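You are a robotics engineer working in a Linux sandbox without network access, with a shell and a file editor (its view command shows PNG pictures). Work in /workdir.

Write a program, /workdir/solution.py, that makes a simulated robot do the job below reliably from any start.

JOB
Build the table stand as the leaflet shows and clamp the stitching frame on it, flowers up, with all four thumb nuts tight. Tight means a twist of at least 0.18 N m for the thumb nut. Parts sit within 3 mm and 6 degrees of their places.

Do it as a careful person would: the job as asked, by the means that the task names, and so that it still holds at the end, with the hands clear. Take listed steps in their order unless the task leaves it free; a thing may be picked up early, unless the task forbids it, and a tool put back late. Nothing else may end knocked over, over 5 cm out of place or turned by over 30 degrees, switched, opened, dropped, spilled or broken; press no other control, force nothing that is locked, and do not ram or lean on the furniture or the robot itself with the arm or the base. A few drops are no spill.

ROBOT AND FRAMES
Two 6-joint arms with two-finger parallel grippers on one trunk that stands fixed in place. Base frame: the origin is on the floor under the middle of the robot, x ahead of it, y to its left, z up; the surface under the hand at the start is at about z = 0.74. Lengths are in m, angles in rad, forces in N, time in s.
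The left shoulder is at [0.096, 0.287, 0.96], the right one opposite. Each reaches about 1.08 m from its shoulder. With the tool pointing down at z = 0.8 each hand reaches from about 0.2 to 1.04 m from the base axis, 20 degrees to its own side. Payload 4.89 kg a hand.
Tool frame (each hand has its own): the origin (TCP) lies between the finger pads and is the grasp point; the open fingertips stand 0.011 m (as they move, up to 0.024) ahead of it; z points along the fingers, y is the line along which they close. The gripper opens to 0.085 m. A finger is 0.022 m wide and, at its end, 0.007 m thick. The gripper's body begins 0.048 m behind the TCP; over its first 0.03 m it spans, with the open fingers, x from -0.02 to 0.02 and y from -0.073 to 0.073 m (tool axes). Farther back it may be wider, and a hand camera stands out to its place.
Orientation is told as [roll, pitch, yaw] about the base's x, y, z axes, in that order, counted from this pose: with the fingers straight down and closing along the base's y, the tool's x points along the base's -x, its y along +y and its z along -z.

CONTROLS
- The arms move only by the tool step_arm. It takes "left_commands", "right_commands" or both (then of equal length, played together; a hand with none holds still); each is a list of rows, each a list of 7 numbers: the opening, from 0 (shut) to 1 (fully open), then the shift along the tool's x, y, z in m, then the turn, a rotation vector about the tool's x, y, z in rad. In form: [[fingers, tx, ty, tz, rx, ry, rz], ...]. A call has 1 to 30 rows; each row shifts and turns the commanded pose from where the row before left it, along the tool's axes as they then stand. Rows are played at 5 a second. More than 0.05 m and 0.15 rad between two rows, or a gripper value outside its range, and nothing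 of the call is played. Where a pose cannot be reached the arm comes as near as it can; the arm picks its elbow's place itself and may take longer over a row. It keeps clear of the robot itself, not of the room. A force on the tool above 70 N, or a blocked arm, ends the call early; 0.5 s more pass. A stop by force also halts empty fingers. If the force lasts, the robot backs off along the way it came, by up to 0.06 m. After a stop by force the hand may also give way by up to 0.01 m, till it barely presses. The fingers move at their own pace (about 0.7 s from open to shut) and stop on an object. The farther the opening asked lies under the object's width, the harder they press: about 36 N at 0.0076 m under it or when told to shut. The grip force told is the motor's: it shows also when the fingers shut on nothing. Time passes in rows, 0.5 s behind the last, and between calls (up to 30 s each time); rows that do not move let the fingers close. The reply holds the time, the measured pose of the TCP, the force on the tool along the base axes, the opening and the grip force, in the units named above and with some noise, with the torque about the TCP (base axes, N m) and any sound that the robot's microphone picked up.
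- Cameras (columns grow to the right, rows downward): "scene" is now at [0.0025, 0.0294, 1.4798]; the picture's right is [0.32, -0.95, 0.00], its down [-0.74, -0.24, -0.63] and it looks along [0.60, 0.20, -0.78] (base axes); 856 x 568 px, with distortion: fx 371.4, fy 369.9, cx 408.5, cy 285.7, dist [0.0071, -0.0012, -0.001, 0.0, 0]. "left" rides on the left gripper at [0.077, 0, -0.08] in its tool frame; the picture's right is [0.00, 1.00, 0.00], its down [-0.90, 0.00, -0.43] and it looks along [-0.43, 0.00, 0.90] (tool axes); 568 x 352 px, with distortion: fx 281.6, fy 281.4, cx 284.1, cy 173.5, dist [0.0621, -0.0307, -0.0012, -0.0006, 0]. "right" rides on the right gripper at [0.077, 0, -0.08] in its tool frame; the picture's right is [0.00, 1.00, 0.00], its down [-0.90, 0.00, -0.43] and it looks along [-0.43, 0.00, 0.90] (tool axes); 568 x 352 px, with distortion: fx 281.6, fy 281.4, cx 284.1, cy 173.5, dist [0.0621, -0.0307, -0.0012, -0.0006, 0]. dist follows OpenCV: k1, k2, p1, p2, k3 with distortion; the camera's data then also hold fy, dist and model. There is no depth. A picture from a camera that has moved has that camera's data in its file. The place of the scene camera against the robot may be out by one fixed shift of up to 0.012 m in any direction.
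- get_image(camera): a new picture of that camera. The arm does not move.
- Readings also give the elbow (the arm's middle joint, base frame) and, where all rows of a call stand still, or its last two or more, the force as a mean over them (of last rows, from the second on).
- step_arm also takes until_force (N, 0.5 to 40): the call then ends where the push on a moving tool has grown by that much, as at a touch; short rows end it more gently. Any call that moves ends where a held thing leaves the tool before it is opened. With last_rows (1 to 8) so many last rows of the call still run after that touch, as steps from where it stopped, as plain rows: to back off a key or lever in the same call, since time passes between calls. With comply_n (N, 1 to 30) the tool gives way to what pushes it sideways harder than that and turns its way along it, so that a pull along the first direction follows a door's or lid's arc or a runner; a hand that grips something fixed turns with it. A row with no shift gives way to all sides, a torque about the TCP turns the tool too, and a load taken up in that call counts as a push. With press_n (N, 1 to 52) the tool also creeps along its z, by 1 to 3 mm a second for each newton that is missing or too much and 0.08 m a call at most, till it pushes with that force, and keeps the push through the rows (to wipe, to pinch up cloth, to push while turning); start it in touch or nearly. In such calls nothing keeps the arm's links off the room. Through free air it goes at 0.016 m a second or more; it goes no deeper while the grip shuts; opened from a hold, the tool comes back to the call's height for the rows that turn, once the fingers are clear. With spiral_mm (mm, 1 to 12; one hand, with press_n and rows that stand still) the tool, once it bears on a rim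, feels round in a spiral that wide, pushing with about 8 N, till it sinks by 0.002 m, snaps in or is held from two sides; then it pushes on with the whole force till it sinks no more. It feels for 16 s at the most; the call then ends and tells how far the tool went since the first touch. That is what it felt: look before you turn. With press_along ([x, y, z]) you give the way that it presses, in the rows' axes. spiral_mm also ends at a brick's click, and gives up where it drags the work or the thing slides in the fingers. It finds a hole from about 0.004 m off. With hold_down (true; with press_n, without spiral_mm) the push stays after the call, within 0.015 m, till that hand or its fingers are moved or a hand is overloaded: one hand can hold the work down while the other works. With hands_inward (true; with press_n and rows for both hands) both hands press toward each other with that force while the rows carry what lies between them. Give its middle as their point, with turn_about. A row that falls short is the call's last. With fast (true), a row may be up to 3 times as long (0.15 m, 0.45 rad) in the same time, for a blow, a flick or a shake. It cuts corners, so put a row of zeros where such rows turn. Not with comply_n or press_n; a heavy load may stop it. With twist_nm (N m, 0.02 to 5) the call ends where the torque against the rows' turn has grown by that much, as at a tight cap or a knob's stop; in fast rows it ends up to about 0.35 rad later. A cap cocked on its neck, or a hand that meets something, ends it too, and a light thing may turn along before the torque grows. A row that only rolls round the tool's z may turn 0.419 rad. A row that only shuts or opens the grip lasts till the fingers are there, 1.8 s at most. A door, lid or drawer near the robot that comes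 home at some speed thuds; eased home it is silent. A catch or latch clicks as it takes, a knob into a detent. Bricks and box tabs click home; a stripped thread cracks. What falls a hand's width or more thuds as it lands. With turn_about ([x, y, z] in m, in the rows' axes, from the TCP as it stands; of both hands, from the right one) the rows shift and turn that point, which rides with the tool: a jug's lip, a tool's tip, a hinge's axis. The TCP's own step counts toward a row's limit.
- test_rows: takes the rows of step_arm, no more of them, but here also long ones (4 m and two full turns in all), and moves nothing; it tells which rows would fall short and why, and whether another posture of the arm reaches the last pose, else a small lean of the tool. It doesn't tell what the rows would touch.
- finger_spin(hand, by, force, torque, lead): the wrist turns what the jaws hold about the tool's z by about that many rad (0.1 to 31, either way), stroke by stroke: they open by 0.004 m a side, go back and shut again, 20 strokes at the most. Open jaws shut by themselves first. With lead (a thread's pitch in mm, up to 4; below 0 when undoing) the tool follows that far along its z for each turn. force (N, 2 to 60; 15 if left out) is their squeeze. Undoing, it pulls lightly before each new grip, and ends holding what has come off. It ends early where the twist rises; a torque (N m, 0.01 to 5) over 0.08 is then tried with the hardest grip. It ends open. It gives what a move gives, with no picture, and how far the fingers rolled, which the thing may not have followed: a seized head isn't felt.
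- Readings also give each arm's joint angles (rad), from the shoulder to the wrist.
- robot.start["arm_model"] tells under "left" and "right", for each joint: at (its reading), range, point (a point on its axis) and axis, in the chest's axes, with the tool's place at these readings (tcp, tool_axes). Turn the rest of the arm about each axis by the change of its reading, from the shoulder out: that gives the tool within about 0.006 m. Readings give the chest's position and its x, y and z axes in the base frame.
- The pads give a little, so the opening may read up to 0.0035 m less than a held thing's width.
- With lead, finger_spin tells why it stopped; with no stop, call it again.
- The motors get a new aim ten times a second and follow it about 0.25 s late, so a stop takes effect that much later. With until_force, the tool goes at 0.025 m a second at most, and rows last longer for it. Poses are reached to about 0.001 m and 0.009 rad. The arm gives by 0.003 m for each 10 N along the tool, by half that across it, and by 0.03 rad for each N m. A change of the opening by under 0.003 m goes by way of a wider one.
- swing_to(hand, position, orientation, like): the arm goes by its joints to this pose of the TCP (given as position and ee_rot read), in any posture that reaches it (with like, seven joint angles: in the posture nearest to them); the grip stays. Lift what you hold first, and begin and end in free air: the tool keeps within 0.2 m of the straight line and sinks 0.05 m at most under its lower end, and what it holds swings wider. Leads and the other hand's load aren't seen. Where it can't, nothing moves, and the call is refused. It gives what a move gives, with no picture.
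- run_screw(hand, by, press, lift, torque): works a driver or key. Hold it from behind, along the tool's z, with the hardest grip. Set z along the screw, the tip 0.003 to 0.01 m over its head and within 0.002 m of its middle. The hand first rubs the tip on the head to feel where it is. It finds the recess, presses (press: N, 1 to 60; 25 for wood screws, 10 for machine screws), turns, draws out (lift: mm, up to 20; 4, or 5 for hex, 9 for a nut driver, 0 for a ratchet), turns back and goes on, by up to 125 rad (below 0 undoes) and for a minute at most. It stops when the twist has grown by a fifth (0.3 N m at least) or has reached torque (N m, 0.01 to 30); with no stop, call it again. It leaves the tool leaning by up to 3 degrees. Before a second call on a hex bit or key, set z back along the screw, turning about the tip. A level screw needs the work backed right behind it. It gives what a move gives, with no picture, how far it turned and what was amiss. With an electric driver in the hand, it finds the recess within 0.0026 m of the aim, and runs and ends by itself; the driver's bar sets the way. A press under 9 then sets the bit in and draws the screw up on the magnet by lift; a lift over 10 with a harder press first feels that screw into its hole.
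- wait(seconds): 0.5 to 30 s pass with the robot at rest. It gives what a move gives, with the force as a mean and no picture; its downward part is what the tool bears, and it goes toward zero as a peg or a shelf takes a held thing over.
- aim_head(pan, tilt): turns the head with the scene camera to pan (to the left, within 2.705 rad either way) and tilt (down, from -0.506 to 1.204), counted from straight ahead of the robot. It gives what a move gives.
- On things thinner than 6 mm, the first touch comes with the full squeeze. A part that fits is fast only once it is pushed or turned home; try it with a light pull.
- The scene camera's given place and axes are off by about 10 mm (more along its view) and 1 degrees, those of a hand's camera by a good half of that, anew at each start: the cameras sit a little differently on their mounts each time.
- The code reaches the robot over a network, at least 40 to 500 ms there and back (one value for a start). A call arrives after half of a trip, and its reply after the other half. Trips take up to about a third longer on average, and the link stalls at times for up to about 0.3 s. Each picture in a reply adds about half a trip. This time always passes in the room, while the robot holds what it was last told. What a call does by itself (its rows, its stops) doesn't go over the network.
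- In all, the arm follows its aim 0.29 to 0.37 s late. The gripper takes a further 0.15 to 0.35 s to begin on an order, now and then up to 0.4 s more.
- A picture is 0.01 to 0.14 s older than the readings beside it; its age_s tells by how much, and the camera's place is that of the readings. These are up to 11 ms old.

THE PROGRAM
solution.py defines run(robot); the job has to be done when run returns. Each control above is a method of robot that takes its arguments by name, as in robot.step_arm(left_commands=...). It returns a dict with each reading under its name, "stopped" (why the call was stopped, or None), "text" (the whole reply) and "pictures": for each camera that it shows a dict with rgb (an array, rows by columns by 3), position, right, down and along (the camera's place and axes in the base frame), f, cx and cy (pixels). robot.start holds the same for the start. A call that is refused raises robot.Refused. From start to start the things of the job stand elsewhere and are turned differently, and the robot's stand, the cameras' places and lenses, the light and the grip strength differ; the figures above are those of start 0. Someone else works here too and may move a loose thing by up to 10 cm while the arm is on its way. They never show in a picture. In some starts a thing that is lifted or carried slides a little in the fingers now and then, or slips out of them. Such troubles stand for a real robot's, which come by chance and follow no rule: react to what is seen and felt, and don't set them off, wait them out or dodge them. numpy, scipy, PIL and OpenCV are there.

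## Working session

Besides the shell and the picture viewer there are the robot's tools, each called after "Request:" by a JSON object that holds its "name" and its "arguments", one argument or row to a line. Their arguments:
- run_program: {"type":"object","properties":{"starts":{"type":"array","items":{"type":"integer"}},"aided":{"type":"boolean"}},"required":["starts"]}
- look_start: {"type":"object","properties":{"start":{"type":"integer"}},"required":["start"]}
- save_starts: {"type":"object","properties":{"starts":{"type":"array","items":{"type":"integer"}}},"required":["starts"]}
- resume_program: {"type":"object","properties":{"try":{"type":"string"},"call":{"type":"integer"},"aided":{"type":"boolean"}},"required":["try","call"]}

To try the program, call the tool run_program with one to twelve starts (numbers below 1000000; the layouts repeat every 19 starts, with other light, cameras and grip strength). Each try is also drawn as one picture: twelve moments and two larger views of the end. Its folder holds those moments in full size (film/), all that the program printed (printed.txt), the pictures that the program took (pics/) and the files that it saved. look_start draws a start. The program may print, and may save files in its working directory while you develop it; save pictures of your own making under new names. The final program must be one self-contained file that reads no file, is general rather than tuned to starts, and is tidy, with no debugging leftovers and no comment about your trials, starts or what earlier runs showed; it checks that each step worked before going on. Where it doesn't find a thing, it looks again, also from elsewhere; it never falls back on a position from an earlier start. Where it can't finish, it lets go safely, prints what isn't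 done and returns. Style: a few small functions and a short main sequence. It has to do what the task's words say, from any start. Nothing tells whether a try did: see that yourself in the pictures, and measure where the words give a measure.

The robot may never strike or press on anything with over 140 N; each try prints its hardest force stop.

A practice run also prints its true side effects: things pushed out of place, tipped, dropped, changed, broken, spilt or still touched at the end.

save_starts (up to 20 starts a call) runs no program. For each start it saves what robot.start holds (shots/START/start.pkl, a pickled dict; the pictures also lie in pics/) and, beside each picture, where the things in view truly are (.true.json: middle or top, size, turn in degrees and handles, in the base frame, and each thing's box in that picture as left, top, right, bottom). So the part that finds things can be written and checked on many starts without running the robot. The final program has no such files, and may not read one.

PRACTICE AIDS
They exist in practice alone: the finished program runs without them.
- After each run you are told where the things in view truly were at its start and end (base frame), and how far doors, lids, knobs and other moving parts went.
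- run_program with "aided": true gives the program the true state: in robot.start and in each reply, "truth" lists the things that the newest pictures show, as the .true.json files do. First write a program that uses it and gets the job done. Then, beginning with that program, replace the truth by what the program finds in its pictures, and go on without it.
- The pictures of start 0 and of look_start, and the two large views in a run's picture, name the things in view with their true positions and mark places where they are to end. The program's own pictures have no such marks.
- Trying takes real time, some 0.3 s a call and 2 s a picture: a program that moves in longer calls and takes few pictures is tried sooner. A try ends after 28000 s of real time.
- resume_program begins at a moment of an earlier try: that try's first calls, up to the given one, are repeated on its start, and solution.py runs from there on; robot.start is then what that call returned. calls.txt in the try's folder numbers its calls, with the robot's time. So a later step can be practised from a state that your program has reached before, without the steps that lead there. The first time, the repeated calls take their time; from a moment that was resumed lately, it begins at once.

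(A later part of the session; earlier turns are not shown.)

```bash
cd /workdir && cat src/c_vision.py
```

```text
# ---------------------------------------------------------------- seeing

COLOURS = ['clear', 'wood', 'brass', 'white', 'teal', 'red', 'table']
BIT = {colour: 1 << k for k, colour in enumerate(COLOURS)} | {'any': 1, 'hole': 1, 'flower': 32}
MOUNT = pose((0.077, 0, -0.08), (0, np.radians(-25.5), 0)) @ mm(yaw=90)


def tint_of(rgb):
    return np.log((rgb[..., ::2] + 4) / (rgb[..., 1:2] + 4))


def camera_pose(picture):
    axes = np.array([picture['right'], picture['down'], picture['along']]).T
    return pose(picture['position'], Rotation.from_matrix(axes).as_rotvec())


class Camera:
    """A hand camera: its lens, the correction found for its mount, and the table's tint in it."""

    def __init__(self, picture):
        self.fix, self.tints = np.eye(4), []
        self.K = np.array([[picture['f'], 0, picture['cx']], [0, picture['fy'], picture['cy']], [0, 0, 1]])
        self.size = picture['rgb'].shape[1::-1]
        self.unbend = cv2.initUndistortRectifyMap(self.K, np.array(picture['dist'], float), None, self.K, self.size, cv2.CV_32FC2)[0]
        self.inside = ((self.unbend > 3) & (self.unbend < np.subtract(self.size, 4))).all(2)

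    def clear_of_hand(self, width, load):
        pixels = np.stack(np.meshgrid(*(np.arange(1.5, n, 4) for n in self.size), 1), -1)
        mount = MOUNT @ self.fix
        rays = carry(mount, pixels.reshape(-1, 3) @ inv(self.K).T)
        hidden = gripper(round(width * 1000)).entries(mount[:3, 3], rays)[:, 4:].min(1) < 1
        if load:
            hidden |= load.hides(mount[:3, 3], rays)
        hidden = cv2.dilate(hidden.reshape(pixels.shape[:2]).astype(np.uint8), np.ones((3, 3)))
        return self.inside & (cv2.resize(hidden, self.size, interpolation=cv2.INTER_NEAREST) == 0)

    def learn_tint(self, view):
        """The table is the greenest of the large surfaces."""
        pixels = view.image[::4, ::4].reshape(-1, 3)
        tint = tint_of(pixels[pixels[:, 1] > 60])
        self.tints.append(np.median(tint[tint[:, 0] <= np.percentile(tint[:, 0], 15)], 0))


class View:
    """One picture of a hand camera. The fingers are masked out, and so is the load if it is given."""

    def __init__(self, picture, camera, width, load=None):
        self.camera, self.width, self.load, self.told = camera, width, load, camera_pose(picture)
        self.tool = self.told @ inv(MOUNT)
        self.picture = picture  # dev
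        image = cv2.remap(picture['rgb'].astype(np.float32), camera.unbend, None, cv2.INTER_CUBIC, borderMode=cv2.BORDER_REPLICATE)
        self.image = np.maximum(cv2.GaussianBlur(image, (0, 0), 0.6), 0)

    @property
    def T(self):
        return self.told @ self.camera.fix

    def labels(self):
        """One bit a pixel for each of COLOURS."""
        red, blue = np.moveaxis(tint_of(self.image) - np.median(self.camera.tints, 0).astype(np.float32), -1, 0)
        glare = self.image[..., :2].max(2) > 240
        kinds = [True, (red > 0.13) & (red < 0.85) & (blue < 0.1) | glare, (blue < -0.3) & (red < 0.6) & (red > -0.05) | glare,
                 (red > -0.03) & (red < 0.3) & (blue > 0.02) | glare, red < -0.15, red > 0.65, (abs(red) < 0.1) & (abs(blue) < 0.16)]
        return sum(np.uint8(1 << k) * kind for k, kind in enumerate(kinds)) * self.camera.clear_of_hand(self.width, self.load)

    def project(self, points):
        T = self.T
        local = (points - T[:3, 3]) @ (T[:3, :3] @ self.camera.K.T)
        return (local[:, :2] / np.maximum(local[:, 2:], 1e-3)).astype(np.float32)

    def labels_at(self, points, others=()):
        """The labels where these points show; 0 where they are hidden or outside the picture."""
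        if not len(points):
            return np.zeros(0, np.uint8)
        labels = cv2.remap(self.labels, self.project(points)[None], None, cv2.INTER_NEAREST)[0]
        eye = self.T[:3, 3]
        for other in others:
            labels[other.hides(eye, points)] = 0
        return labels

    def in_the_way(self, thing, others):
        """Those of the other things that may hide some of this one."""
        others = [other for other in others if other is not thing]
        rays = np.array([t.middle - self.T[:3, 3] for t in [thing, *others]])
        size = np.arcsin(np.minimum(np.array([t.shape.radius for t in [thing, *others]]) / norm(rays, axis=1), 1))
        apart = np.arccos(np.clip(unit(rays) @ unit(rays[0]), -1, 1))
        return list(itertools.compress(others, (apart < size + size[0])[1:]))

    def shown(self, thing, others):
        """Indices of the thing's edge points that should show in this picture."""
        i = thing.shape.edges_from(thing.own(self.T[:3, 3]))
        return i[self.labels_at(carry(thing.T, thing.shape.points[i]), self.in_the_way(thing, others)) > 0]

    def match(self, thing, i, reach):
        """For these edge points: place, pixels per metre across the edge, offset and strength of the nearest edge."""
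        points, along = carry(thing.T, thing.shape.points[i]), thing.shape.tangents[i] @ thing.T[:3, :3].T
        across = unit(np.cross(points - self.T[:3, 3], along))
        pixels = self.project(points)
        step, run = self.project(points + across * 1e-3) - pixels, unit(self.project(points + along * 1e-3) - pixels)
        normal = run[:, ::-1] * np.float32([1, -1])
        offsets = np.arange(-reach - 1, reach + 1.1, 0.5, dtype=np.float32)
        line = pixels[:, None] + offsets[:, None] * normal[:, None]
        a, b, c = (cv2.remap(self.image, line + k * run[:, None], None, cv2.INTER_LINEAR, borderMode=cv2.BORDER_REPLICATE)
                   for k in (-1, 0, 1))
        profile = (a + b + c) / 3
        slope = norm(profile[:, 2:] - profile[:, :-2], axis=2)
        before, here, after, offsets = slope[:, :-2], slope[:, 1:-1], slope[:, 2:], offsets[2:-2]
        peak = (here >= after) & (here > before) & (here > norm(a - c, axis=2)[:, 2:-2])
        k = np.arange(len(i)), np.argmax(peak * np.sqrt(here) * np.exp(-(offsets / reach) ** 2), 1)
        offset = offsets[k[1]] + 0.25 * (before[k] - after[k]) / np.minimum(before[k] - 2 * here[k] + after[k], -1e-6)
        scale = 1e3 * (step * normal).sum(1, keepdims=True)
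        return points, across * scale, np.where(peak[k], offset, 0), peak[k] * np.clip((here[k] - 2) / 10, 0, 1)

    def colours_agree(self, thing, others):
        """For each inner point of the thing that shows, whether it has its colour; holes have to be dark, flowers count more."""
        points, wanted = carry(thing.T, thing.shape.inner), thing.shape.colours_from(thing.own(self.T[:3, 3]))
        labels = self.labels_at(points, [o for o in self.in_the_way(thing, others) if o.gaps(points).min() > 0])
        agree, holes = labels & [BIT[colour] for colour in wanted] > 0, wanted == 'hole'
        if holes.any() and not holes.all():
            light = cv2.remap(self.image, self.project(points)[None], None, cv2.INTER_LINEAR)[0].sum(1)
            agree[holes] = light[holes] < 0.85 * np.median(light[~holes])
        return np.repeat(agree, (labels > 0) * np.where(wanted == 'flower', 4, 1))


FLAT = (0.02, 0.02, 0, 0, 0, 0.3)
FREE = (0.02, 0.02, 0.004, 0.1, 0.1, 0.3)


def fit(thing, views, spread=FLAT, others=(), reaches=(6, 4, 3, 2, 2), frame=None, camera=None):
    """Move the thing till its edges lie on those in the pictures; `spread` says how freely along and about
    the axes of `frame`. With a camera, its correction is found too."""
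    frame = pose(thing.middle) if frame is None else frame
    spread = np.r_[spread, np.repeat([0.01, 0.02], 3) * (camera is not None)]
    start, fix, x = inv(frame) @ thing.T, camera and camera.fix, np.zeros(12)
    for n, reach in enumerate(reaches):
        if n % 3 == 0:
            shown = [(view, i) for view in views if len(i := view.shown(thing, others))]
        if not shown:
            break
        rows = []
        for view, i in shown:
            points, across, offset, strength = view.match(thing, i, reach)
            levers = [np.c_[across @ T[:3, :3], np.cross(points - T[:3, 3], across) @ T[:3, :3]] for T in (frame, view.T)]
            rows.append(np.c_[levers[0], -levers[1], offset, strength])
        rows = np.concatenate(rows)
        J, offset, step = rows[:, :12] * spread, rows[:, 12], np.zeros(12)
        for width in (1.0, 0.6, 0.4, 0.3, 0.25):
            weight = rows[:, 13] / (1 + ((offset - J @ step) / (reach * width)) ** 2)
            step = np.linalg.solve(J.T @ (weight[:, None] * J) + np.eye(12), J.T @ (weight * offset) - x)
        x += step
        thing.move_to(frame @ pose(*np.split((x * spread)[:6], 2)) @ start)
        if camera:
            camera.fix = fix @ pose(*np.split((x * spread)[6:], 2))
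    return thing


def likeness(thing, views, others=()):
    """From 0 to 1, how well the pictures show the thing there: its edges, weighed by its colours."""
    edges, colours = [], []
    for view in views:
        i = view.shown(thing, others)
        if len(i):
            _, _, offset, strength = view.match(thing, i, 2)
            edges += list(np.minimum(2 * strength, 1) * np.exp(-(offset / 1.5) ** 2))
            colours += list(view.colours_agree(thing, others))
    return float(sum(edges) / (len(edges) + 6) * (0.2 + 0.8 * (sum(colours) + 0.5) / (len(colours) + 1)))


def best_fit(thing, starts, views, spread, others=(), frame=None, reaches=(10, 6, 4, 3, 2, 2)):
    """The likeness and the pose of the best of the fits from these starting poses."""
    fits = [fit(Thing(thing.kind, T, thing.shape), views, spread, others, reaches, frame) for T in starts]
    return best((likeness(seen, views, others), seen.T) for seen in fits)


def best_views(thing, views, others, count=5):
    """The nearest of the pictures that show much of the thing."""
    points = carry(thing.T, thing.shape.skin[::max(1, len(thing.shape.skin) // 30)]) + 0.002 * UP
    worth = [(view.labels_at(points, view.in_the_way(thing, others)) > 0).mean() / norm(view.T[:3, 3] - thing.middle)
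             for view in views]
    return [views[k] for k in np.argsort(worth)[::-1][:count] if worth[k] > 0.25 * max(worth)]


class Mosaic:
    """Pictures laid over each other on level planes, to look for a shape at every place and turn."""
    CELL, WAYS = 0.002, 8

    def __init__(self, views, low, high):
        self.views, self.low, self.planes = views, np.array(low), {}
        self.size = np.ceil((high - self.low) / self.CELL).astype(int)

    def flatten(self, view, z):
        """The window of cells that a picture shows on a plane, and there its edge directions and labels."""
        T, K = view.T, view.camera.K
        rays = np.c_[rect(*view.camera.size) + K[:2, 2], np.ones(4)] @ (T[:3, :3] @ inv(K)).T
        ends = np.clip(rays[:, :2] / np.maximum(-rays[:, 2:], 1e-3), -1.1, 1.1) * (T[2, 3] - z) + T[:2, 3]
        low, high = np.clip((np.array([ends.min(0), ends.max(0)]) - self.low) / self.CELL, 0, self.size).astype(int)
        if (high - low).min() < 3:
            return np.s_[:0, :0], 0, 0
        cells = np.c_[[0, self.CELL, 0], [self.CELL, 0, 0], [*self.low + low * self.CELL, z] - T[:3, 3]]
        rgb, labels = (cv2.warpPerspective(image, K @ T[:3, :3].T @ cells, (high - low)[::-1], flags=how | cv2.WARP_INVERSE_MAP)
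                       for image, how in ((view.image, cv2.INTER_LINEAR), (view.labels, cv2.INTER_NEAREST)))
        gx, gy = (cv2.Sobel(rgb, -1, *d, scale=1 / 8) for d in ((0, 1), (1, 0)))
        xx, yy, xy = (product @ np.ones(3, np.float32) for product in (gx * gx, gy * gy, gx * gy))
        return np.s_[low[0]:high[0], low[1]:high[1]], np.array([xx - yy, 2 * xy]) / (xx + yy + 60) * (labels > 0), labels

    def plane(self, z):
        """Maps (0 to 255) of edges in each direction and of each colour at this height."""
        if z not in self.planes:
            turns, votes = np.zeros((2, *self.size), np.float32), np.zeros((len(COLOURS), *self.size), np.uint8)
            for view in self.views:
                window, edges, labels = self.flatten(view, z)
                turns[:, *window] += edges
                for k in range(len(COLOURS)):
                    votes[k][window] += (labels >> k) & 1
            share = 255 / (votes[0] + np.float32(0.3))
            ways, blunt = np.arange(self.WAYS, dtype=np.float32) * 2 * np.pi / self.WAYS, 0.3 * np.hypot(*turns)
            edges = [np.maximum(0, turns[0] * np.cos(a) + turns[1] * np.sin(a) - blunt) / 0.7 for a in ways]
            self.planes[z] = {name: (share * m).astype(np.uint8) for name, m in [*enumerate(edges), *zip(COLOURS, votes)]}
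        return self.planes[z]

    def bare_spots(self):
        """The middles of the widest bare places of the table."""
        room, spots = cv2.distanceTransform((self.plane(TABLE)['table'] > 80).astype(np.uint8), cv2.DIST_L2, 5) * self.CELL, []
        while room.max() > 0.03:
            peak = np.unravel_index(room.argmax(), room.shape)
            spots.append(self.low + np.multiply(peak, self.CELL))
            cv2.circle(room, (int(peak[1]), int(peak[0])), 45, 0, -1)
        return spots

    def is_borne(self, thing, others):
        """Whether the thing lies on this table, rather than on the next one, or on one of the others."""
        low, high = np.maximum((np.array([thing.low[:2] - 0.04, thing.high[:2] + 0.04]) - self.low) / self.CELL, 0).astype(int)
        if thing.low[2] < TABLE + 0.012 and (self.plane(TABLE)['table'][low[0]:high[0], low[1]:high[1]] > 80).sum() > 50:
            return True
        return any(other.gap_from(np.array([[*thing.middle[:2], thing.low[2]]]), 0.01) < 0.006 for other in others)

    def guesses(self, shape, rest, others=(), turns=2 * np.pi, slack=0):
        """Poses of the shape, resting as given and clear of the other things, the likeliest first."""
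        above = Thing('', rest, shape).own(rest[:3, 3] + (1e-4, 2e-4, 50))
        i = shape.edges_from(above)
        i, colours = i[np.unique(np.linspace(0, len(i) - 1, 90).astype(int))], shape.colours_from(above)
        inner = np.isin(colours, COLOURS)
        points, along = carry(rest, np.r_[shape.points[i], shape.inner[inner]]), shape.tangents[i] @ rest[:3, :3].T
        heights, reach = np.round(points[:, 2] / 0.006) * 0.006, norm(points[:, :2], axis=1).max()
        stride = 1 + (reach > 0.06)
        cell, best = stride * self.CELL, np.zeros(self.size // stride, np.float32)
        pad, turn = int(reach / cell) + 2, np.zeros_like(best)

        @functools.lru_cache(None)
        def layer(z, name):
            grown = cv2.dilate(self.plane(z)[name], np.ones((2 * (stride + slack) - 1,) * 2))
            return np.pad(grown[::stride, ::stride], pad).astype(np.uint16)

        def mean(cells, heights, names):
            total = np.zeros(best.shape, np.uint16)
            for (x, y), z, name in zip(cells, heights, names):
                total += layer(z, name)[x:x + best.shape[0], y:y + best.shape[1]]
            return total * np.float32(1 / 255 / max(len(names), 1))

        for yaw in np.arange(0, turns, 1.5 * cell / reach):
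            cells = np.round(carry(pose(turn=UP * yaw), points)[:, :2] / cell).astype(int) + pad
            ways = np.round((np.arctan2(along[:, 1], along[:, 0]) + yaw + np.pi / 2) * self.WAYS / np.pi).astype(int) % self.WAYS
            score = mean(cells, heights, ways)
            for colour in set(colours[inner]):
                k = len(i) + np.flatnonzero(colours[inner] == colour)
                score *= 0.1 + np.minimum(1.6 * mean(cells[k], heights[k], [colour] * len(k)), 1)
            turn[score > best] = yaw
            best = np.maximum(best, score)
        peaks = np.argwhere((best == cv2.dilate(best, np.ones((7, 7)))) & (best > 0.03))
        peaks = peaks[np.argsort(-best[*peaks.T])[:300]]
        things = (Thing('', pose((*self.low + peak * cell, 0), UP * turn[*peak]) @ rest, shape) for peak in peaks)
        return (thing.T for thing in things if self.is_borne(thing, others) and not any(thing.overlaps(other) for other in others))

    def search(self, model, outline, rests, others, count, least):
        """Up to `count` things like the model that the pictures show, the likeliest first."""
        spins = [model.kind in ROUND and lean_of(rest) < 0.1 for rest in rests]
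        guesses = [self.guesses(outline, rest, others, 1e-3 if spin else 2 * np.pi) for rest, spin in zip(rests, spins)]
        found, kept = [], []
        for rank in range(2 * count + 10):
            for T, spin in zip((next(guess, None) for guess in guesses), spins):
                if T is not None:
                    middle, views = pose(Thing('', T, outline).middle), best_views(Thing('', T, model.shape), self.views, others)
                    for half_turn in (0, np.pi)[:2 - spin]:
                        thing = Thing(model.kind, middle @ pose(turn=UP * half_turn) @ inv(middle) @ T, model.shape)
                        fit(thing, views, FLAT, others, (4, 3, 2) if outline is model.shape else (12, 8, 6, 4, 3, 2))
                        found.append((likeness(thing, views, others), thing))
            kept = []
            for score, thing in sorted(found, key=lambda pair: -pair[0]):
                if score > least and not any(thing.overlaps(other) for _, other in kept):
                    kept.append((score, thing))
            if rank > count and len(kept) >= count and kept[count - 1][0] > least + 0.12:
                break
        log('  search', model.kind, rank, [(round(s, 2), pp(t.T, 0)) for s, t in kept[:count + 1]])
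        return [thing for _, thing in kept[:count]]
```

```bash
cd /workdir && cat src/d_arm.py
```

```text
# ---------------------------------------------------------------- arms

class Setback(Exception):
    """A step did not work."""


class Arm:
    """One arm: its readings, the pose last asked of it, and what it holds."""

    def __init__(self, robot, side):
        self.robot, self.side, self.sign = robot, side, 1 if side == 'left' else -1
        self.foot = np.add(robot.start['chest position'], robot.start['arm_model'][side]['point'][0])
        self.bias = robot.start[f'{side}_position'] - (camera_pose(robot.start['pictures'][side]) @ inv(MOUNT))[:3, 3]
        self.note(robot.start)
        self.aim, self.doubt, self.opening, self.parked = self.tool, 0.25, 0.085, False
        self.load, self.gripped = None, 0
        self.camera = Camera(robot.start['pictures'][side])
        self.park = pose((0.36, self.sign * 0.66, 1.08)) @ DOWN

    def note(self, reply):
        place, turn, self.force, self.torque, self.width = (
            np.array(reply[f'{self.side}_{key}']) for key in ('position', 'ee_rot', 'force', 'ft_torque', 'gripper_width'))
        self.tool, self.stopped = pose(place - self.bias, Rotation.from_euler('xyz', turn).as_rotvec()) @ DOWN, reply['stopped']
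        self.time, self.reply = reply['time_s'], reply  # dev

    def call(self, control, **arguments):
        try:
            self.note(getattr(self.robot, control)(**arguments))
        except self.robot.Refused as refusal:
            raise Setback(f'{control} was refused: {refusal}') from None

    def posture(self, T):
        """For tool poses: the reach to spare, the wrist's roll, the arm's heading, and its joints from the hand to the elbow."""
        x, z = T[..., :3, 0], T[..., :3, 2]
        wrist = T[..., :3, 3] - 0.242 * z - self.foot
        heading = np.arctan2(wrist[..., 1], wrist[..., 0]) + self.sign * np.arcsin(0.134 / np.maximum(norm(wrist[..., :2], axis=-1), 0.14))
        left = level(heading + np.pi / 2)
        out = unit(cross(z, left))
        knee = wrist - 0.1 * out
        end = knee + self.sign * 0.134 * left
        far = norm(end, axis=-1)
        bend = np.arccos(np.clip((0.425 ** 2 + far ** 2 - 0.392 ** 2) / (2 * 0.425 * far), -1, 1))[..., None]
        elbow = 0.425 * unit(np.cos(bend) * end + np.sin(bend) * cross(end, left))
        spare = np.min([0.817 - far, far - 0.2, 0.3 - 0.3 * abs((z * left).sum(-1))], 0)
        roll = np.arctan2(-(x * cross(out, z)).sum(-1), -(x * out).sum(-1))
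        return spare, roll, heading, np.stack([wrist + 0.07 * z, wrist - 0.02 * z, knee - 0.02 * out, end, elbow], -2) + self.foot

    def spare(self, T):
        spare, roll = self.posture(T)[:2]
        return np.minimum(spare, 0.5 * (3.0 - abs(roll)))

    def between(self, start, end, step=0.048, turn=0.13):
        """Poses from start to end on a straight line, with the wrist never rolling through its limit."""
        ends = []
        for T in (start, end):
            axis = np.cross(-UP, T[:3, 2])
            lean = unit(axis) * np.arctan2(norm(axis), -T[2, 2])
            about = sum(self.posture(T)[1:3])
            ends.append(np.r_[T[:3, 3], lean[:2], about + wrap(turn_of(pose(turn=-lean) @ T @ DOWN)[2] - about)])
        way = ends[1] - ends[0]
        count = int(max(norm(way[:3]) / step, (norm(way[3:5]) + abs(way[5])) / turn)) + 1
        return [pose(c[:3], (*c[3:5], 0)) @ pose(turn=UP * c[5]) @ DOWN for c in np.linspace(*ends, count + 1)[1:]]

    def play(self, poses, **options):
        """Send the tool through these poses; False if the move was stopped."""
        for k in range(0, len(poses), 30):
            rows = []
            for T in poses[k:k + 30]:
                step, self.aim = inv(self.aim) @ T, T
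                rows.append(np.round([self.opening / 0.085, *step[:3, 3], *turn_of(step)], 7).tolist())
            self.call('step_arm', **{f'{self.side}_commands': rows}, **options)
            dev_trace(self, poses[k:k + 30], options)  # dev
            if self.stopped:
                log('   stopped', self.stopped[:100], self.force, pp(self.tool), self.width)
                self.take_up()
                if self.load and self.width < 0.6 * self.gripped:
                    raise Setback(f'the {self.load.kind} slipped out')
                return False
        return True

    def take_up(self):
        """After a stop or a move that the robot steered, the aim is where the tool is, less what the arm gives."""
        self.aim = shifted(self.tool, -0.00015 * (self.force + self.tool[:3, 2] * (self.tool[:3, 2] @ self.force)))
        self.doubt = 0.25

    def settle(self):
        self.call('wait', seconds=1)
        self.take_up()

    def move(self, *targets, step=0.048, **options):
        """Move through free air and come to rest. The longer the way, the more of the miss is taken into the aim."""
        poses = [self.aim]
        for target in targets:
            poses += self.between(poses[-1], target, step)
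        self.doubt += 0.01 + (2 * norm(poses[-1][:3, 3] - poses[0][:3, 3])) ** 2
        if not self.play(poses[1:] + poses[-1:] * 2, **options):
            raise Setback(f'the {self.side} arm was stopped: {self.stopped}')
        miss, share = inv(self.aim) @ self.tool, self.doubt / (self.doubt + 0.3)
        log('      miss', (self.tool - self.aim)[:3, 3] * 1000, np.degrees(turn_of(self.tool @ inv(self.aim))), round(share, 2), level=2)
        if norm(miss[:3, 3]) > 0.004 or norm(turn_of(miss)) > 0.012:
            return self.take_up()
        self.aim, self.doubt = self.aim @ pose(miss[:3, 3] * share), self.doubt * (1 - share)

    def grip(self, opening):
        self.opening = opening
        self.play([self.aim])

    def look(self, masked=None):
        view = View(self.robot.get_image(camera=self.side)['pictures'][self.side], self.camera, float(self.width), masked)
        log('      mount', pp(inv(self.tool) @ view.tool, 2), level=2)
        dev_view(view, self.side)  # dev
        return view

    def looking(self, eye, target, heading=0.0):
        """The tool pose from which the camera looks at the target."""
        along = unit(np.subtract(target, eye))
        right = unit(np.cross(level(heading), along))
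        T = pose(eye)
        T[:3, :3] = np.c_[right, np.cross(along, right), along]
        return T @ inv(MOUNT)

    def room(self, poses, openings, things, enough, least):
        """How far hand and arm keep from the table and the things at these tool poses; no closer look below `least`."""
        joints = self.posture(poses)[3]
        links, gap = np.linspace(joints[:, :-1], joints[:, 1:], 7), enough
        for points, radius in ((links[:, :, :2].reshape(-1, 3), 0.057), (links[:, :, 2:].reshape(-1, 3), 0.075)):
            gap = min(gap, points[:, 2].min() - TABLE - radius, *(thing.gap_from(points, radius + enough) - radius for thing in things))
        for T, opening in zip(poses, openings):
            if gap < least:
                break
            hand = Thing('hand', T, gripper(round(opening * 1000)))
            gap = min(gap, hand.low[2] - TABLE + 0.001, *(hand.gap_to(thing, gap) for thing in things))
        return gap

    def carried(self, T):
        """What the hand holds, as it would stand at this tool pose."""
        return Thing(self.load.kind, T @ self.load.T)

    def is_free(self, poses, things):
        """Whether arm, hand and load pass these poses well above the table and clear of the things."""
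        loads = [self.carried(T) for T in poses if self.load]
        return (min([poses[:, 2, 3].min() - 0.025] + [load.low[2] for load in loads]) > TABLE + 0.045
                and self.room(poses, itertools.repeat(max(self.width, self.opening)), things, 0.013, 0.012) > 0.012
                and all(load.gap_to(thing, 0.013) > 0.012 for load in loads for thing in things))

    def travel(self, target, things):
        """Go up, across and down to the target, no higher than the things on the way ask for."""
        lowest = min(self.aim[2, 3], target[2, 3])
        for height in np.arange(lowest, 1.25, 0.02):
            up, over = (shifted(T, UP * max(0, height - T[2, 3])) for T in (self.aim, target))
            way = np.array([up] + self.between(up, over, 0.02, 0.15))
            if self.is_free(way, things):
                log('   travel', self.side, round(height, 3), 'spare', self.posture(way)[0].min().round(3), level=2)
                return self.move(*[T for T in (up, over) if height > lowest], target)
        raise Setback(f'no free way for the {self.side} arm')
```

```bash
cd /workdir && cat src/e_plan.py
```

```text
# ---------------------------------------------------------------- choosing grips

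# A grip: its point (mm), the axis it closes along, the width there, how far the fingertips reach past the point,
# how far the hand is set towards the camera's side so that the part's end shows, and what speaks against it.
Grip = collections.namedtuple('Grip', 'point axis width bite offset cost', defaults=[0, 0])
# A part: how deep it goes in (mm), how many turns of it are alike, what it goes on, its grips,
# and the ways it can lie (roll and pitch in degrees), the most upright first.
Part = collections.namedtuple('Part', 'depth turns base grips rests')
PARTS = {
    'dish': Part(6, 2, 'board', [Grip((0, 0, 18), 1, 41.9, 7)] + [Grip((38.3 * s, 0, 19), 0, 3, 7, cost=0.6) for s in BOTH] +
                 [Grip((0, 19.5 * s, 19), 1, 3, 7, cost=0.6) for s in BOTH], [(0, 0), (90, 0), (180, 0)]),
    'pincushion': Part(13, 24, 'board', [Grip((0, 0, 24), 0, 40, 5.5)], [(0, 0), (45.4, 0), (90, 0), (180, 0)]),
    'leg': Part(15, 4, 'board', [Grip((0, 0, 93), k, 24, 10) for k in (0, 1)], [(0, 0), (90, 0)]),
    'side bar': Part(43, 1, 'leg', [Grip((0, 0, 8), 0, 39, 5, 15)], [(0, 0), (180, 0)]),
    'frame': Part(8, 1, 'side bar', [Grip((0, 67 * y, 9), 1, 16, 4, 40) for y in BOTH], [(0, 0)]),
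    'toe clamp': Part(27, 1, 'leg', [Grip((0, 9, 11), 0, 24, 6), Grip((0, 0, 14), 1, 46, 5, cost=0.6)], [(0, 0), (0, 90), (0, -90), (-90, 0), (180, 0)]),
    'thumb nut': Part(7, 24, 'leg', [Grip((0, 0, 11), 0, 25.5, 6)], [(0, 0), (90, 0), (180, 0)]),
    'chart post': Part(15, 2, 'board', [Grip((0, 0, 149), 1, 14, 7), Grip((0, 0, 105), 0, 16, 7, cost=0.6)], [(90, 0)]),
    'card': Part(12, 2, 'chart post', [Grip((0, 0, 54), 1, 1.5, 10)], [(90, 0)]),
}
TILTS = np.radians([0, 6, -6, 12, -12, 18, -18, 25, -25, 35, -35, 45, -45, 55, -55, 64, -64])
Move = collections.namedtuple('Move', 'cost arm hold width opening goal')


def resting(kind, rest, z):
    """The pose of a part that lies so on a surface at this height, its middle over the origin."""
    T = pose(turn=Rotation.from_euler('xy', rest, degrees=True).as_rotvec())
    corners = carry(T, SHAPES[kind].corners)
    return shifted(T, (*-(T[:3, :3] @ SHAPES[kind].middle)[:2], z - corners[:, 2].min()))


def shows_tip(shape, hold):
    """Whether the hand's camera sees the lower end of a part that is held so."""
    return (shape.entries((hold @ MOUNT)[:3, 3], shape.solids[0][1][0] + 0.003 * UP).min(1) > 1).any()


@functools.lru_cache(100)
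def holds(kind, down, tilt):
    """Tool poses, in the part's frame, that grip it with the fingers closing level; each with its width and its cost."""
    down, found = np.array(down), []
    for grip in PARTS[kind].grips:
        axes = [np.eye(3)[grip.axis]]
        if kind in ROUND:
            first = np.arctan2(down[0], -down[1])
            axes = [level(first + a) for a in np.arange(12 if abs(down[2]) > 0.95 else 1) * np.pi / 12]
        for y in (sign * axis for axis in axes for sign in BOTH if abs(axis @ down) < 0.2):
            z = unit(down - y * (down @ y))
            nearest = np.eye(3)[np.argmax(abs(z))] * np.sign(z[np.argmax(abs(z))])
            z = nearest if nearest @ z > 0.97 else z
            T = pose((grip.point + np.cross(y, z) * grip.offset) / 1000)
            T[:3, :3] = np.c_[np.cross(y, z), y, z]
            for bite in {grip.bite, grip.bite - 7 * abs(np.sin(tilt))}:
                hold = T @ pose(turn=(0, tilt, 0)) @ pose(UP * (bite / 1000 - fingertip(grip.width / 1000)))
                found.append((hold, grip.width / 1000, grip.cost + 0.5 * (kind in TIPS and not shows_tip(SHAPES[kind], hold))))
    return found


def backed(T, by):
    return T @ pose(-UP * by)


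def alike(kind, goal):
    """The poses in which the part looks the same as at the goal."""
    return np.array([goal @ mm(yaw=360 * k / PARTS[kind].turns) for k in range(PARTS[kind].turns)])


def sits(part, T):
    """Whether the part is at this pose; a nut may be anywhere along its thread, and a card leans."""
    shift, turn = part.middle - Thing(part.kind, T).middle, turn_of(inv(T) @ part.T)
    shift *= {'thumb nut': (1, 1, 0.4), 'card': 0.6}.get(part.kind, 1)
    return norm(shift) < 0.003 and norm(turn[:2] if part.kind in ROUND else turn) < 0.1


class Planner:
    """Finds grips and moves among things that stay where they are."""

    def __init__(self, arms, things):
        self.arms, self.things, self.strains = arms, things, {}

    def strain(self, arm, T, kind, at, width, opening):
        """What speaks against gripping or letting go of a part at a pose with the tool at T; inf if it can't be done."""
        key = arm.side, opening, *np.round(T, 3).ravel()
        if key not in self.strains:
            part, self.strains[key] = Thing(kind, at), np.inf
            poses = np.array([T, T] + [backed(T, by) for by in (0.03, 0.06, 0.1)] + [shifted(T, UP * by) for by in (0.03, 0.06, 0.1, 0.14)])
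            spare = min(arm.spare(poses[:6]).min(), arm.spare(shifted(T, UP * (0.925 - part.low[2]))) + 0.02)
            if spare > 0.008 and Thing('hand', T, gripper(round(opening * 1000))).gap_to(part, 0.001) > 0.0005:
                near = [thing for thing in self.things if thing.is_near(part, 0.3)]
                gap = arm.room(poses, [width] + [opening] * 4 + [width] * 4, near, 0.01, 0.0015)
                if gap > 0.0015:
                    self.strains[key] = 0.6 * (1 - gap / 0.01) ** 2 + 10 * max(0, 0.05 - spare) + 0.8 * lean_of(T)
        return self.strains[key]

    def move(self, kind, start, goals):
        """The easiest way to take a part from this pose to one of the goals, or None."""
        easiest, bound = None, np.inf
        steepest = 0.03 if kind == 'thumb nut' and goals[0, 2, 3] > TABLE + 0.1 else 1.15
        for tilt, arm in itertools.product(TILTS, self.arms):
            ways = holds(kind, tuple(-start[2, :3]), tilt)
            for hold, width, cost in sorted(ways, key=lambda way: (start @ way[0])[:3, 0] @ (arm.foot - start[:3, 3]) > 0):
                ends, cost = goals @ hold, cost + 0.1 * (arm.sign < 0)
                least = np.where(-ends[:, 2, 2] > np.cos(steepest), 0.8 * lean_of(ends), np.inf)
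                if cost + 0.8 * lean_of(start @ hold) + least.min() >= bound:
                    continue
                narrow = self.strain(arm, start @ hold, kind, start, width, width + 0.009)
                if cost + narrow + least.min() >= bound:
                    continue
                pick, opening = min((narrow + 0.15, width + 0.009),
                                    (self.strain(arm, start @ hold, kind, start, width, width + 0.018), width + 0.018))
                spare, roll = arm.posture(ends)[:2]
                for k in np.argsort(abs(roll)):
                    if spare[k] > 0.008 and cost + pick + least[k] < bound:
                        total = cost + pick + self.strain(arm, ends[k], kind, goals[k], width, width + 0.008)
                        if total < bound:
                            easiest, bound = Move(total, arm, hold, width, opening, goals[k]), total - 0.04
        return easiest

    def relays(self, part, spots, height):
        """Moves that lay the part at one of these spots of the table, no less upright than it is."""
        spots = [spot for spot in spots if all(thing.gap_from(np.array([[*spot, height]]), 0.05) > 0.045 for thing in self.things)]
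        for rest, spot in itertools.product(PARTS[part.kind].rests, spots[:14]):
            lying = resting(part.kind, rest, height)
            for yaws in np.radians([[0, 30], [60, 90], [120, 150]]) if lying[2, 2] > part.T[2, 2] - 0.3 else ():
                stops = [Thing(part.kind, pose((*spot, 0), UP * yaw) @ lying) for yaw in (*yaws, *yaws + np.pi)]
                stops = [alike(part.kind, stop.T) for stop in stops if all(stop.gap_to(thing) > 0.01 for thing in self.things)]
                if stops and (move := self.move(part.kind, part.T, np.concatenate(stops))):
                    yield move

    def relay(self, part, goals, spots, height):
        """The best move to the table from which the part can go on to one of the goals; failing that,
        one that leaves it more nearly upright; or None."""
        options = [(-np.inf, None)]
        spots = sorted(spots, key=lambda spot: norm(spot - part.middle[:2]) + norm(spot - goals[0, :2, 3]))
        for move in itertools.islice(self.relays(part, spots, height), 12):
            if onward := self.move(part.kind, move.goal, goals):
                options.append((-move.cost - 1.5 * onward.cost, move))
                if onward.cost < 0.6:
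                    break
            elif move.goal[2, 2] > part.T[2, 2] + 0.3:
                options.append((-10 - move.cost, move))
        return best(options)[1]


# Where the parts go, in the leaflet's order, from the middle of the board's underside; y points away from the dish.
STEPS = [
    ('dish', [mm(-40, -112, 16)]),
    ('pincushion', [mm(55, -112, 9)]),
    ('leg', [mm(x, y, 7) for x, y in POSTS]),
    ('side bar', [mm(119.5 * x, 0, 112, 90 - 90 * x) for x in BOTH]),
    ('frame', [mm(0, 0, 124)]),
    ('toe clamp', [mm(x, np.sign(y) * 86, 128, 90 - 90 * np.sign(y)) for x, y in POSTS]),
    ('thumb nut', [mm(x, y, 148) for x, y in POSTS]),
    ('chart post', [mm(0, 122, 7)]),
    ('card', [mm(0, 122, 152)]),
]
```

```bash
cd /workdir && cat src/f_bench.py
```

```text
# ---------------------------------------------------------------- knowing where things are

LOOSE = {'frame': 1, 'side bar': 2, 'dish': 1, 'pincushion': 1, 'holder': 1, 'toe clamp': 4, 'thumb nut': 4}
AREA = (0.25, -0.5), (1.1, 0.85)


class Bench:
    """The two arms and what is known of the things on the table."""

    def __init__(self, robot):
        self.arms = [Arm(robot, side) for side in ('left', 'right')]
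        self.board = Thing('board', np.eye(4))
        self.all = [self.board, Thing('leaflet', np.eye(4))]
        for rack, *contents in RACKS:
            self.all.append(rack := Thing(*rack))
            for kind, seat in contents:
                self.all.append(Thing(kind, seat, on=rack, seats={rack: seat}))
        self.all += [Thing(kind, np.eye(4)) for kind, count in LOOSE.items() for _ in range(count)]
        self.lost, self.spots = [thing for thing in self.all if not thing.on], []
        self.arm, self.held, self.just_reviewed = self.arms[0], None, False

    def known(self, *without):
        """The things whose places are known, but for these and what rides on them."""
        gone = [*self.lost, *without]
        return [thing for thing in self.all if thing not in gone and thing.on not in gone and thing is not self.held]

    def mounted(self, kind, place):
        """The part of this kind that sits at this place of the stand, or None."""
        there = (self.board.T @ place)[:3, 3]
        return next((t for t in self.known() if t.on is self.board and t.kind == kind and norm(t.T[:3, 3] - there) < 0.02), None)

    def whole(self, base):
        """A thing and what rides on it, as one."""
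        riders = [(thing.shape, inv(base.T) @ thing.T) for thing in self.all if thing.on is base]
        return Thing(base.kind, base.T, joined([(base.shape, np.eye(4))] + riders) if riders else base.shape)

    def shift(self, base, T):
        change = T @ inv(base.T)
        for thing in self.all:
            if base in (thing, thing.on):
                thing.move_to(change @ thing.T)

    def lose(self, thing):
        thing.on = None
        self.lost += [thing] * (thing not in self.lost)

    def found(self, thing, T):
        self.shift(thing, T)
        self.lost.remove(thing)

    def go(self, target, arm=None):
        (arm or self.arm).travel(target, [thing for thing in self.all if thing is not self.held])

    def use(self, arm):
        """Take the other arm out of the way."""
        for other in self.arms:
            if other is not arm and not other.parked:
                self.go(other.park, other)
            other.parked = other is not arm
        self.arm = arm
        return arm

    def survey(self, arm):
        """Pictures of this arm's half of the table from high up."""
        views, rows = [], [(0.45, 0), (0.58, 0.06), (0.68, 0.15)]
        self.use(arm).opening = 0 if arm.load else 0.085
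        for y, order in zip((0.15 + 0.43 * arm.sign, 0.13 + 0.15 * arm.sign), (1, -1)):
            for x, ahead in rows[::order]:
                self.go(arm.looking((x, y, 1.15), (x + ahead, y, TABLE)))
                views.append(arm.look(arm.load))
        return views

    def circle(self, arm, point):
        """Pictures of a place from four sides."""
        views, toward = [], unit((arm.foot - point) * (1, 1, 0))
        self.use(arm).opening = 0 if arm.load else 0.085
        for turn, back in ((-1.9, 0.12), (-0.6, 0.2), (0.6, 0.06), (1.9, 0.12)):
            heading = np.arctan2(-toward[1], -toward[0]) + turn
            for k, height in itertools.product(np.arange(0, 0.4, 0.02), (1.06, 1.12, 1.18)):
                eye = point * (1, 1, 0) + k * toward - back * level(heading) + UP * height
                T = arm.looking(eye, point + 0.3 * k * toward - 0.02 * level(heading), heading)
                if arm.spare(T) > 0.02 and arm.is_free(T[None], self.known()):
                    self.go(T)
                    views.append(arm.look(arm.load))
                    break
        return views

    def find_board(self, camera, views):
        """The bare board, as a camera shows it that is still to be corrected."""
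        found = []
        for T in itertools.islice(Mosaic(views, *AREA).guesses(self.board.shape, pose(UP * TABLE), (), np.pi / 2, 3), 4):
            board = fit(Thing('board', T), views, reaches=(12, 8, 6, 4, 3), camera=camera)
            found.append((likeness(board, views), board.T))
            camera.fix = np.eye(4)
        log('  board', [(round(s, 2), pp(T)) for s, T in found])
        return best(found + [(0, None)])

    def calibrate(self, arm):
        """Survey the table, and correct the hand camera by the board's edges, seen from all sides."""
        views, first = self.survey(arm), self.board in self.lost
        for view in views:
            arm.camera.learn_tint(view)
        score, T = self.find_board(arm.camera, views) if first else (1, self.board.T)
        if score < 0.45:
            raise Setback('the board is not found')
        near, spread = self.circle(arm, T[:3, 3] + 0.011 * UP), (0.02, 0.02, 0.003 * first, 0, 0, 0.1)
        board = fit(Thing('board', T), near, spread, reaches=(16, 12, 8, 6, 4), camera=arm.camera)
        board = max((Thing('board', board.T @ mm(yaw=90 * k)) for k in range(4)), key=lambda thing: likeness(thing, near))
        fit(board, views + near, spread, reaches=(4, 3, 2, 2, 2), camera=arm.camera)
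        log('  calibrated', arm.side, pp(board.T), round(likeness(board, near), 2), pp(arm.camera.fix))
        if likeness(board, near) < 0.7:
            arm.camera.fix = np.eye(4)
            self.lose(self.board)
            raise Setback('the board is not where it was seen')
        if first:
            self.found(self.board, board.T)
        for view in views + near:
            del view.labels
        return views + near

    def rests(self, kind, thorough):
        """The ways in which a thing may lie on the table, in the holder, on the board or on the frame's cloth."""
        ways = PARTS[kind].rests if kind in PARTS and (thorough or kind == 'pincushion') else [(0, 0)]
        heights = [0] + [0.022] * (thorough and kind in PARTS)
        heights += [0.127] * (thorough and kind in PARTS and any(thing.kind == 'frame' and thing.on for thing in self.all))
        places = [*itertools.product(ways, heights)] + [((0, 0), 0.007)] * (kind == 'pincushion')
        return [resting(kind, way, self.board.T[2, 3] + height) for way, height in places]

    def sight(self, thing, views, spread=FLAT):
        """How well and where the pictures show a thing near its believed pose; a card's lean in its slot is left out."""
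        seen = self.whole(thing) if thing is self.board else thing
        others = self.known(thing) if thing is self.board else [other for other in self.known() if other is not thing]
        fits = []
        for lean in (0, -0.035, 0.035, -0.07, 0.07) if thing.kind == 'card' else (0,):
            score, T = best_fit(seen, [thing.T @ pose(turn=(lean, 0, 0))], views, spread, others)
            fits.append((score, T @ pose(turn=(-lean, 0, 0))))
        return best(fits)

    def recall(self, part, views):
        """Look for a lost part in and over the seats that it came from or was to go to."""
        others = self.known()
        for base, seat in part.seats.items():
            there = Thing(part.kind, base.T @ seat)
            if base not in others or any(other.kind == part.kind and other.overlaps(there) for other in others):
                continue
            starts = [shifted(there.T, UP * z) @ pose(turn=(lean, 0, 0))
                      for z in np.arange(0, PARTS[part.kind].depth + 4, 5) / 1000 for lean in (0, -0.06, 0.06)]
            score, T = best_fit(there, starts, best_views(there, views, others, 3), FREE, others)
            log('  recall', part.kind, base.kind, round(score, 2), pp(inv(there.T) @ T))
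            if score > 0.45:
                self.found(part, T)
                if sits(part, there.T):
                    part.on = base
                    part.move_to(there.T)
                return

    def seek(self, views, thorough):
        """Look for the lost things in these pictures."""
        mosaic = Mosaic(views, *AREA)
        for kind in dict.fromkeys(thing.kind for thing in self.all if thing in self.lost):
            for thing in [thing for thing in self.lost if thing.kind == kind]:
                self.recall(thing, views)
            if lost := [thing for thing in self.lost if thing.kind == kind]:
                outline, least = (LEAFLET_FOOT, 0.25) if kind == 'leaflet' else (SHAPES[kind], 0.45 + 0.05 * thorough)
                found = mosaic.search(self.whole(lost[0]), outline, self.rests(kind, thorough), self.known(), len(lost), least)
                for thing, seen in zip(lost, found):
                    self.found(thing, seen.T)
        return mosaic

    def get_to_know(self):
        """Correct both cameras, then find every thing and the places of the table where a part may be set down."""
        views = []
        for arm in self.arms:
            views += keep_trying(lambda: self.calibrate(arm), lambda: arm.settle(), 3)
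        self.spots = self.seek(views, False).bare_spots()
        if self.lost:
            self.seek(views, True)
        self.spots += [thing.middle[:2] for thing in self.known() if thing.kind in PARTS and not thing.on]

    def shows(self, thing, views):
        """The pictures that should show the thing best; none if even these would show little of it."""
        others = [other for other in self.known() if other is not thing]
        near = best_views(thing, views, others, 3)
        edges = near and len(thing.shape.edges_from(thing.own(near[0].T[:3, 3])))
        return near if near and len(near[0].shown(thing, others)) > 0.25 * edges + 12 else []

    def review(self, views):
        """Drop from the known things those that these pictures should show but don't, and look for them anew."""
        for thing in sorted(self.known(), key=lambda thing: bool(thing.on)):
            if thing.on is not self.board and thing in self.known() and (near := self.shows(thing, views)):
                score, T = self.sight(thing, near)
                log('  review', thing.kind, round(score, 2), pp(inv(thing.T) @ T))
                if score > (0.2 if thing.kind == 'leaflet' else 0.3 if thing.on else 0.42):
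                    self.shift(thing, T)
                else:
                    self.lose(thing)
        if self.lost:
            self.seek(views, True)

    def look_again(self, kind):
        """Look round the hand's place, and over the whole table if the stand or a part of this kind is still missing."""
        first, self.just_reviewed = self.arm, True
        views = self.circle(first, first.tool[:3, 3] * (1, 1, 0) + UP * TABLE)
        self.review(views)
        if any(thing.kind in (kind, 'board') and thing is not self.held for thing in self.all if thing not in self.known()):
            self.review(views + [view for arm in sorted(self.arms, key=lambda arm: arm is first) for view in self.survey(arm)])


def keep_trying(action, remedy, times):
    """Do the action; after each setback apply the remedy and do it anew."""
    for attempt in range(times):
        try:
            if attempt:
                remedy()
            return action()
        except Setback as setback:
            log('SETBACK', str(setback)[:150])
            if attempt == times - 1:
                raise
```

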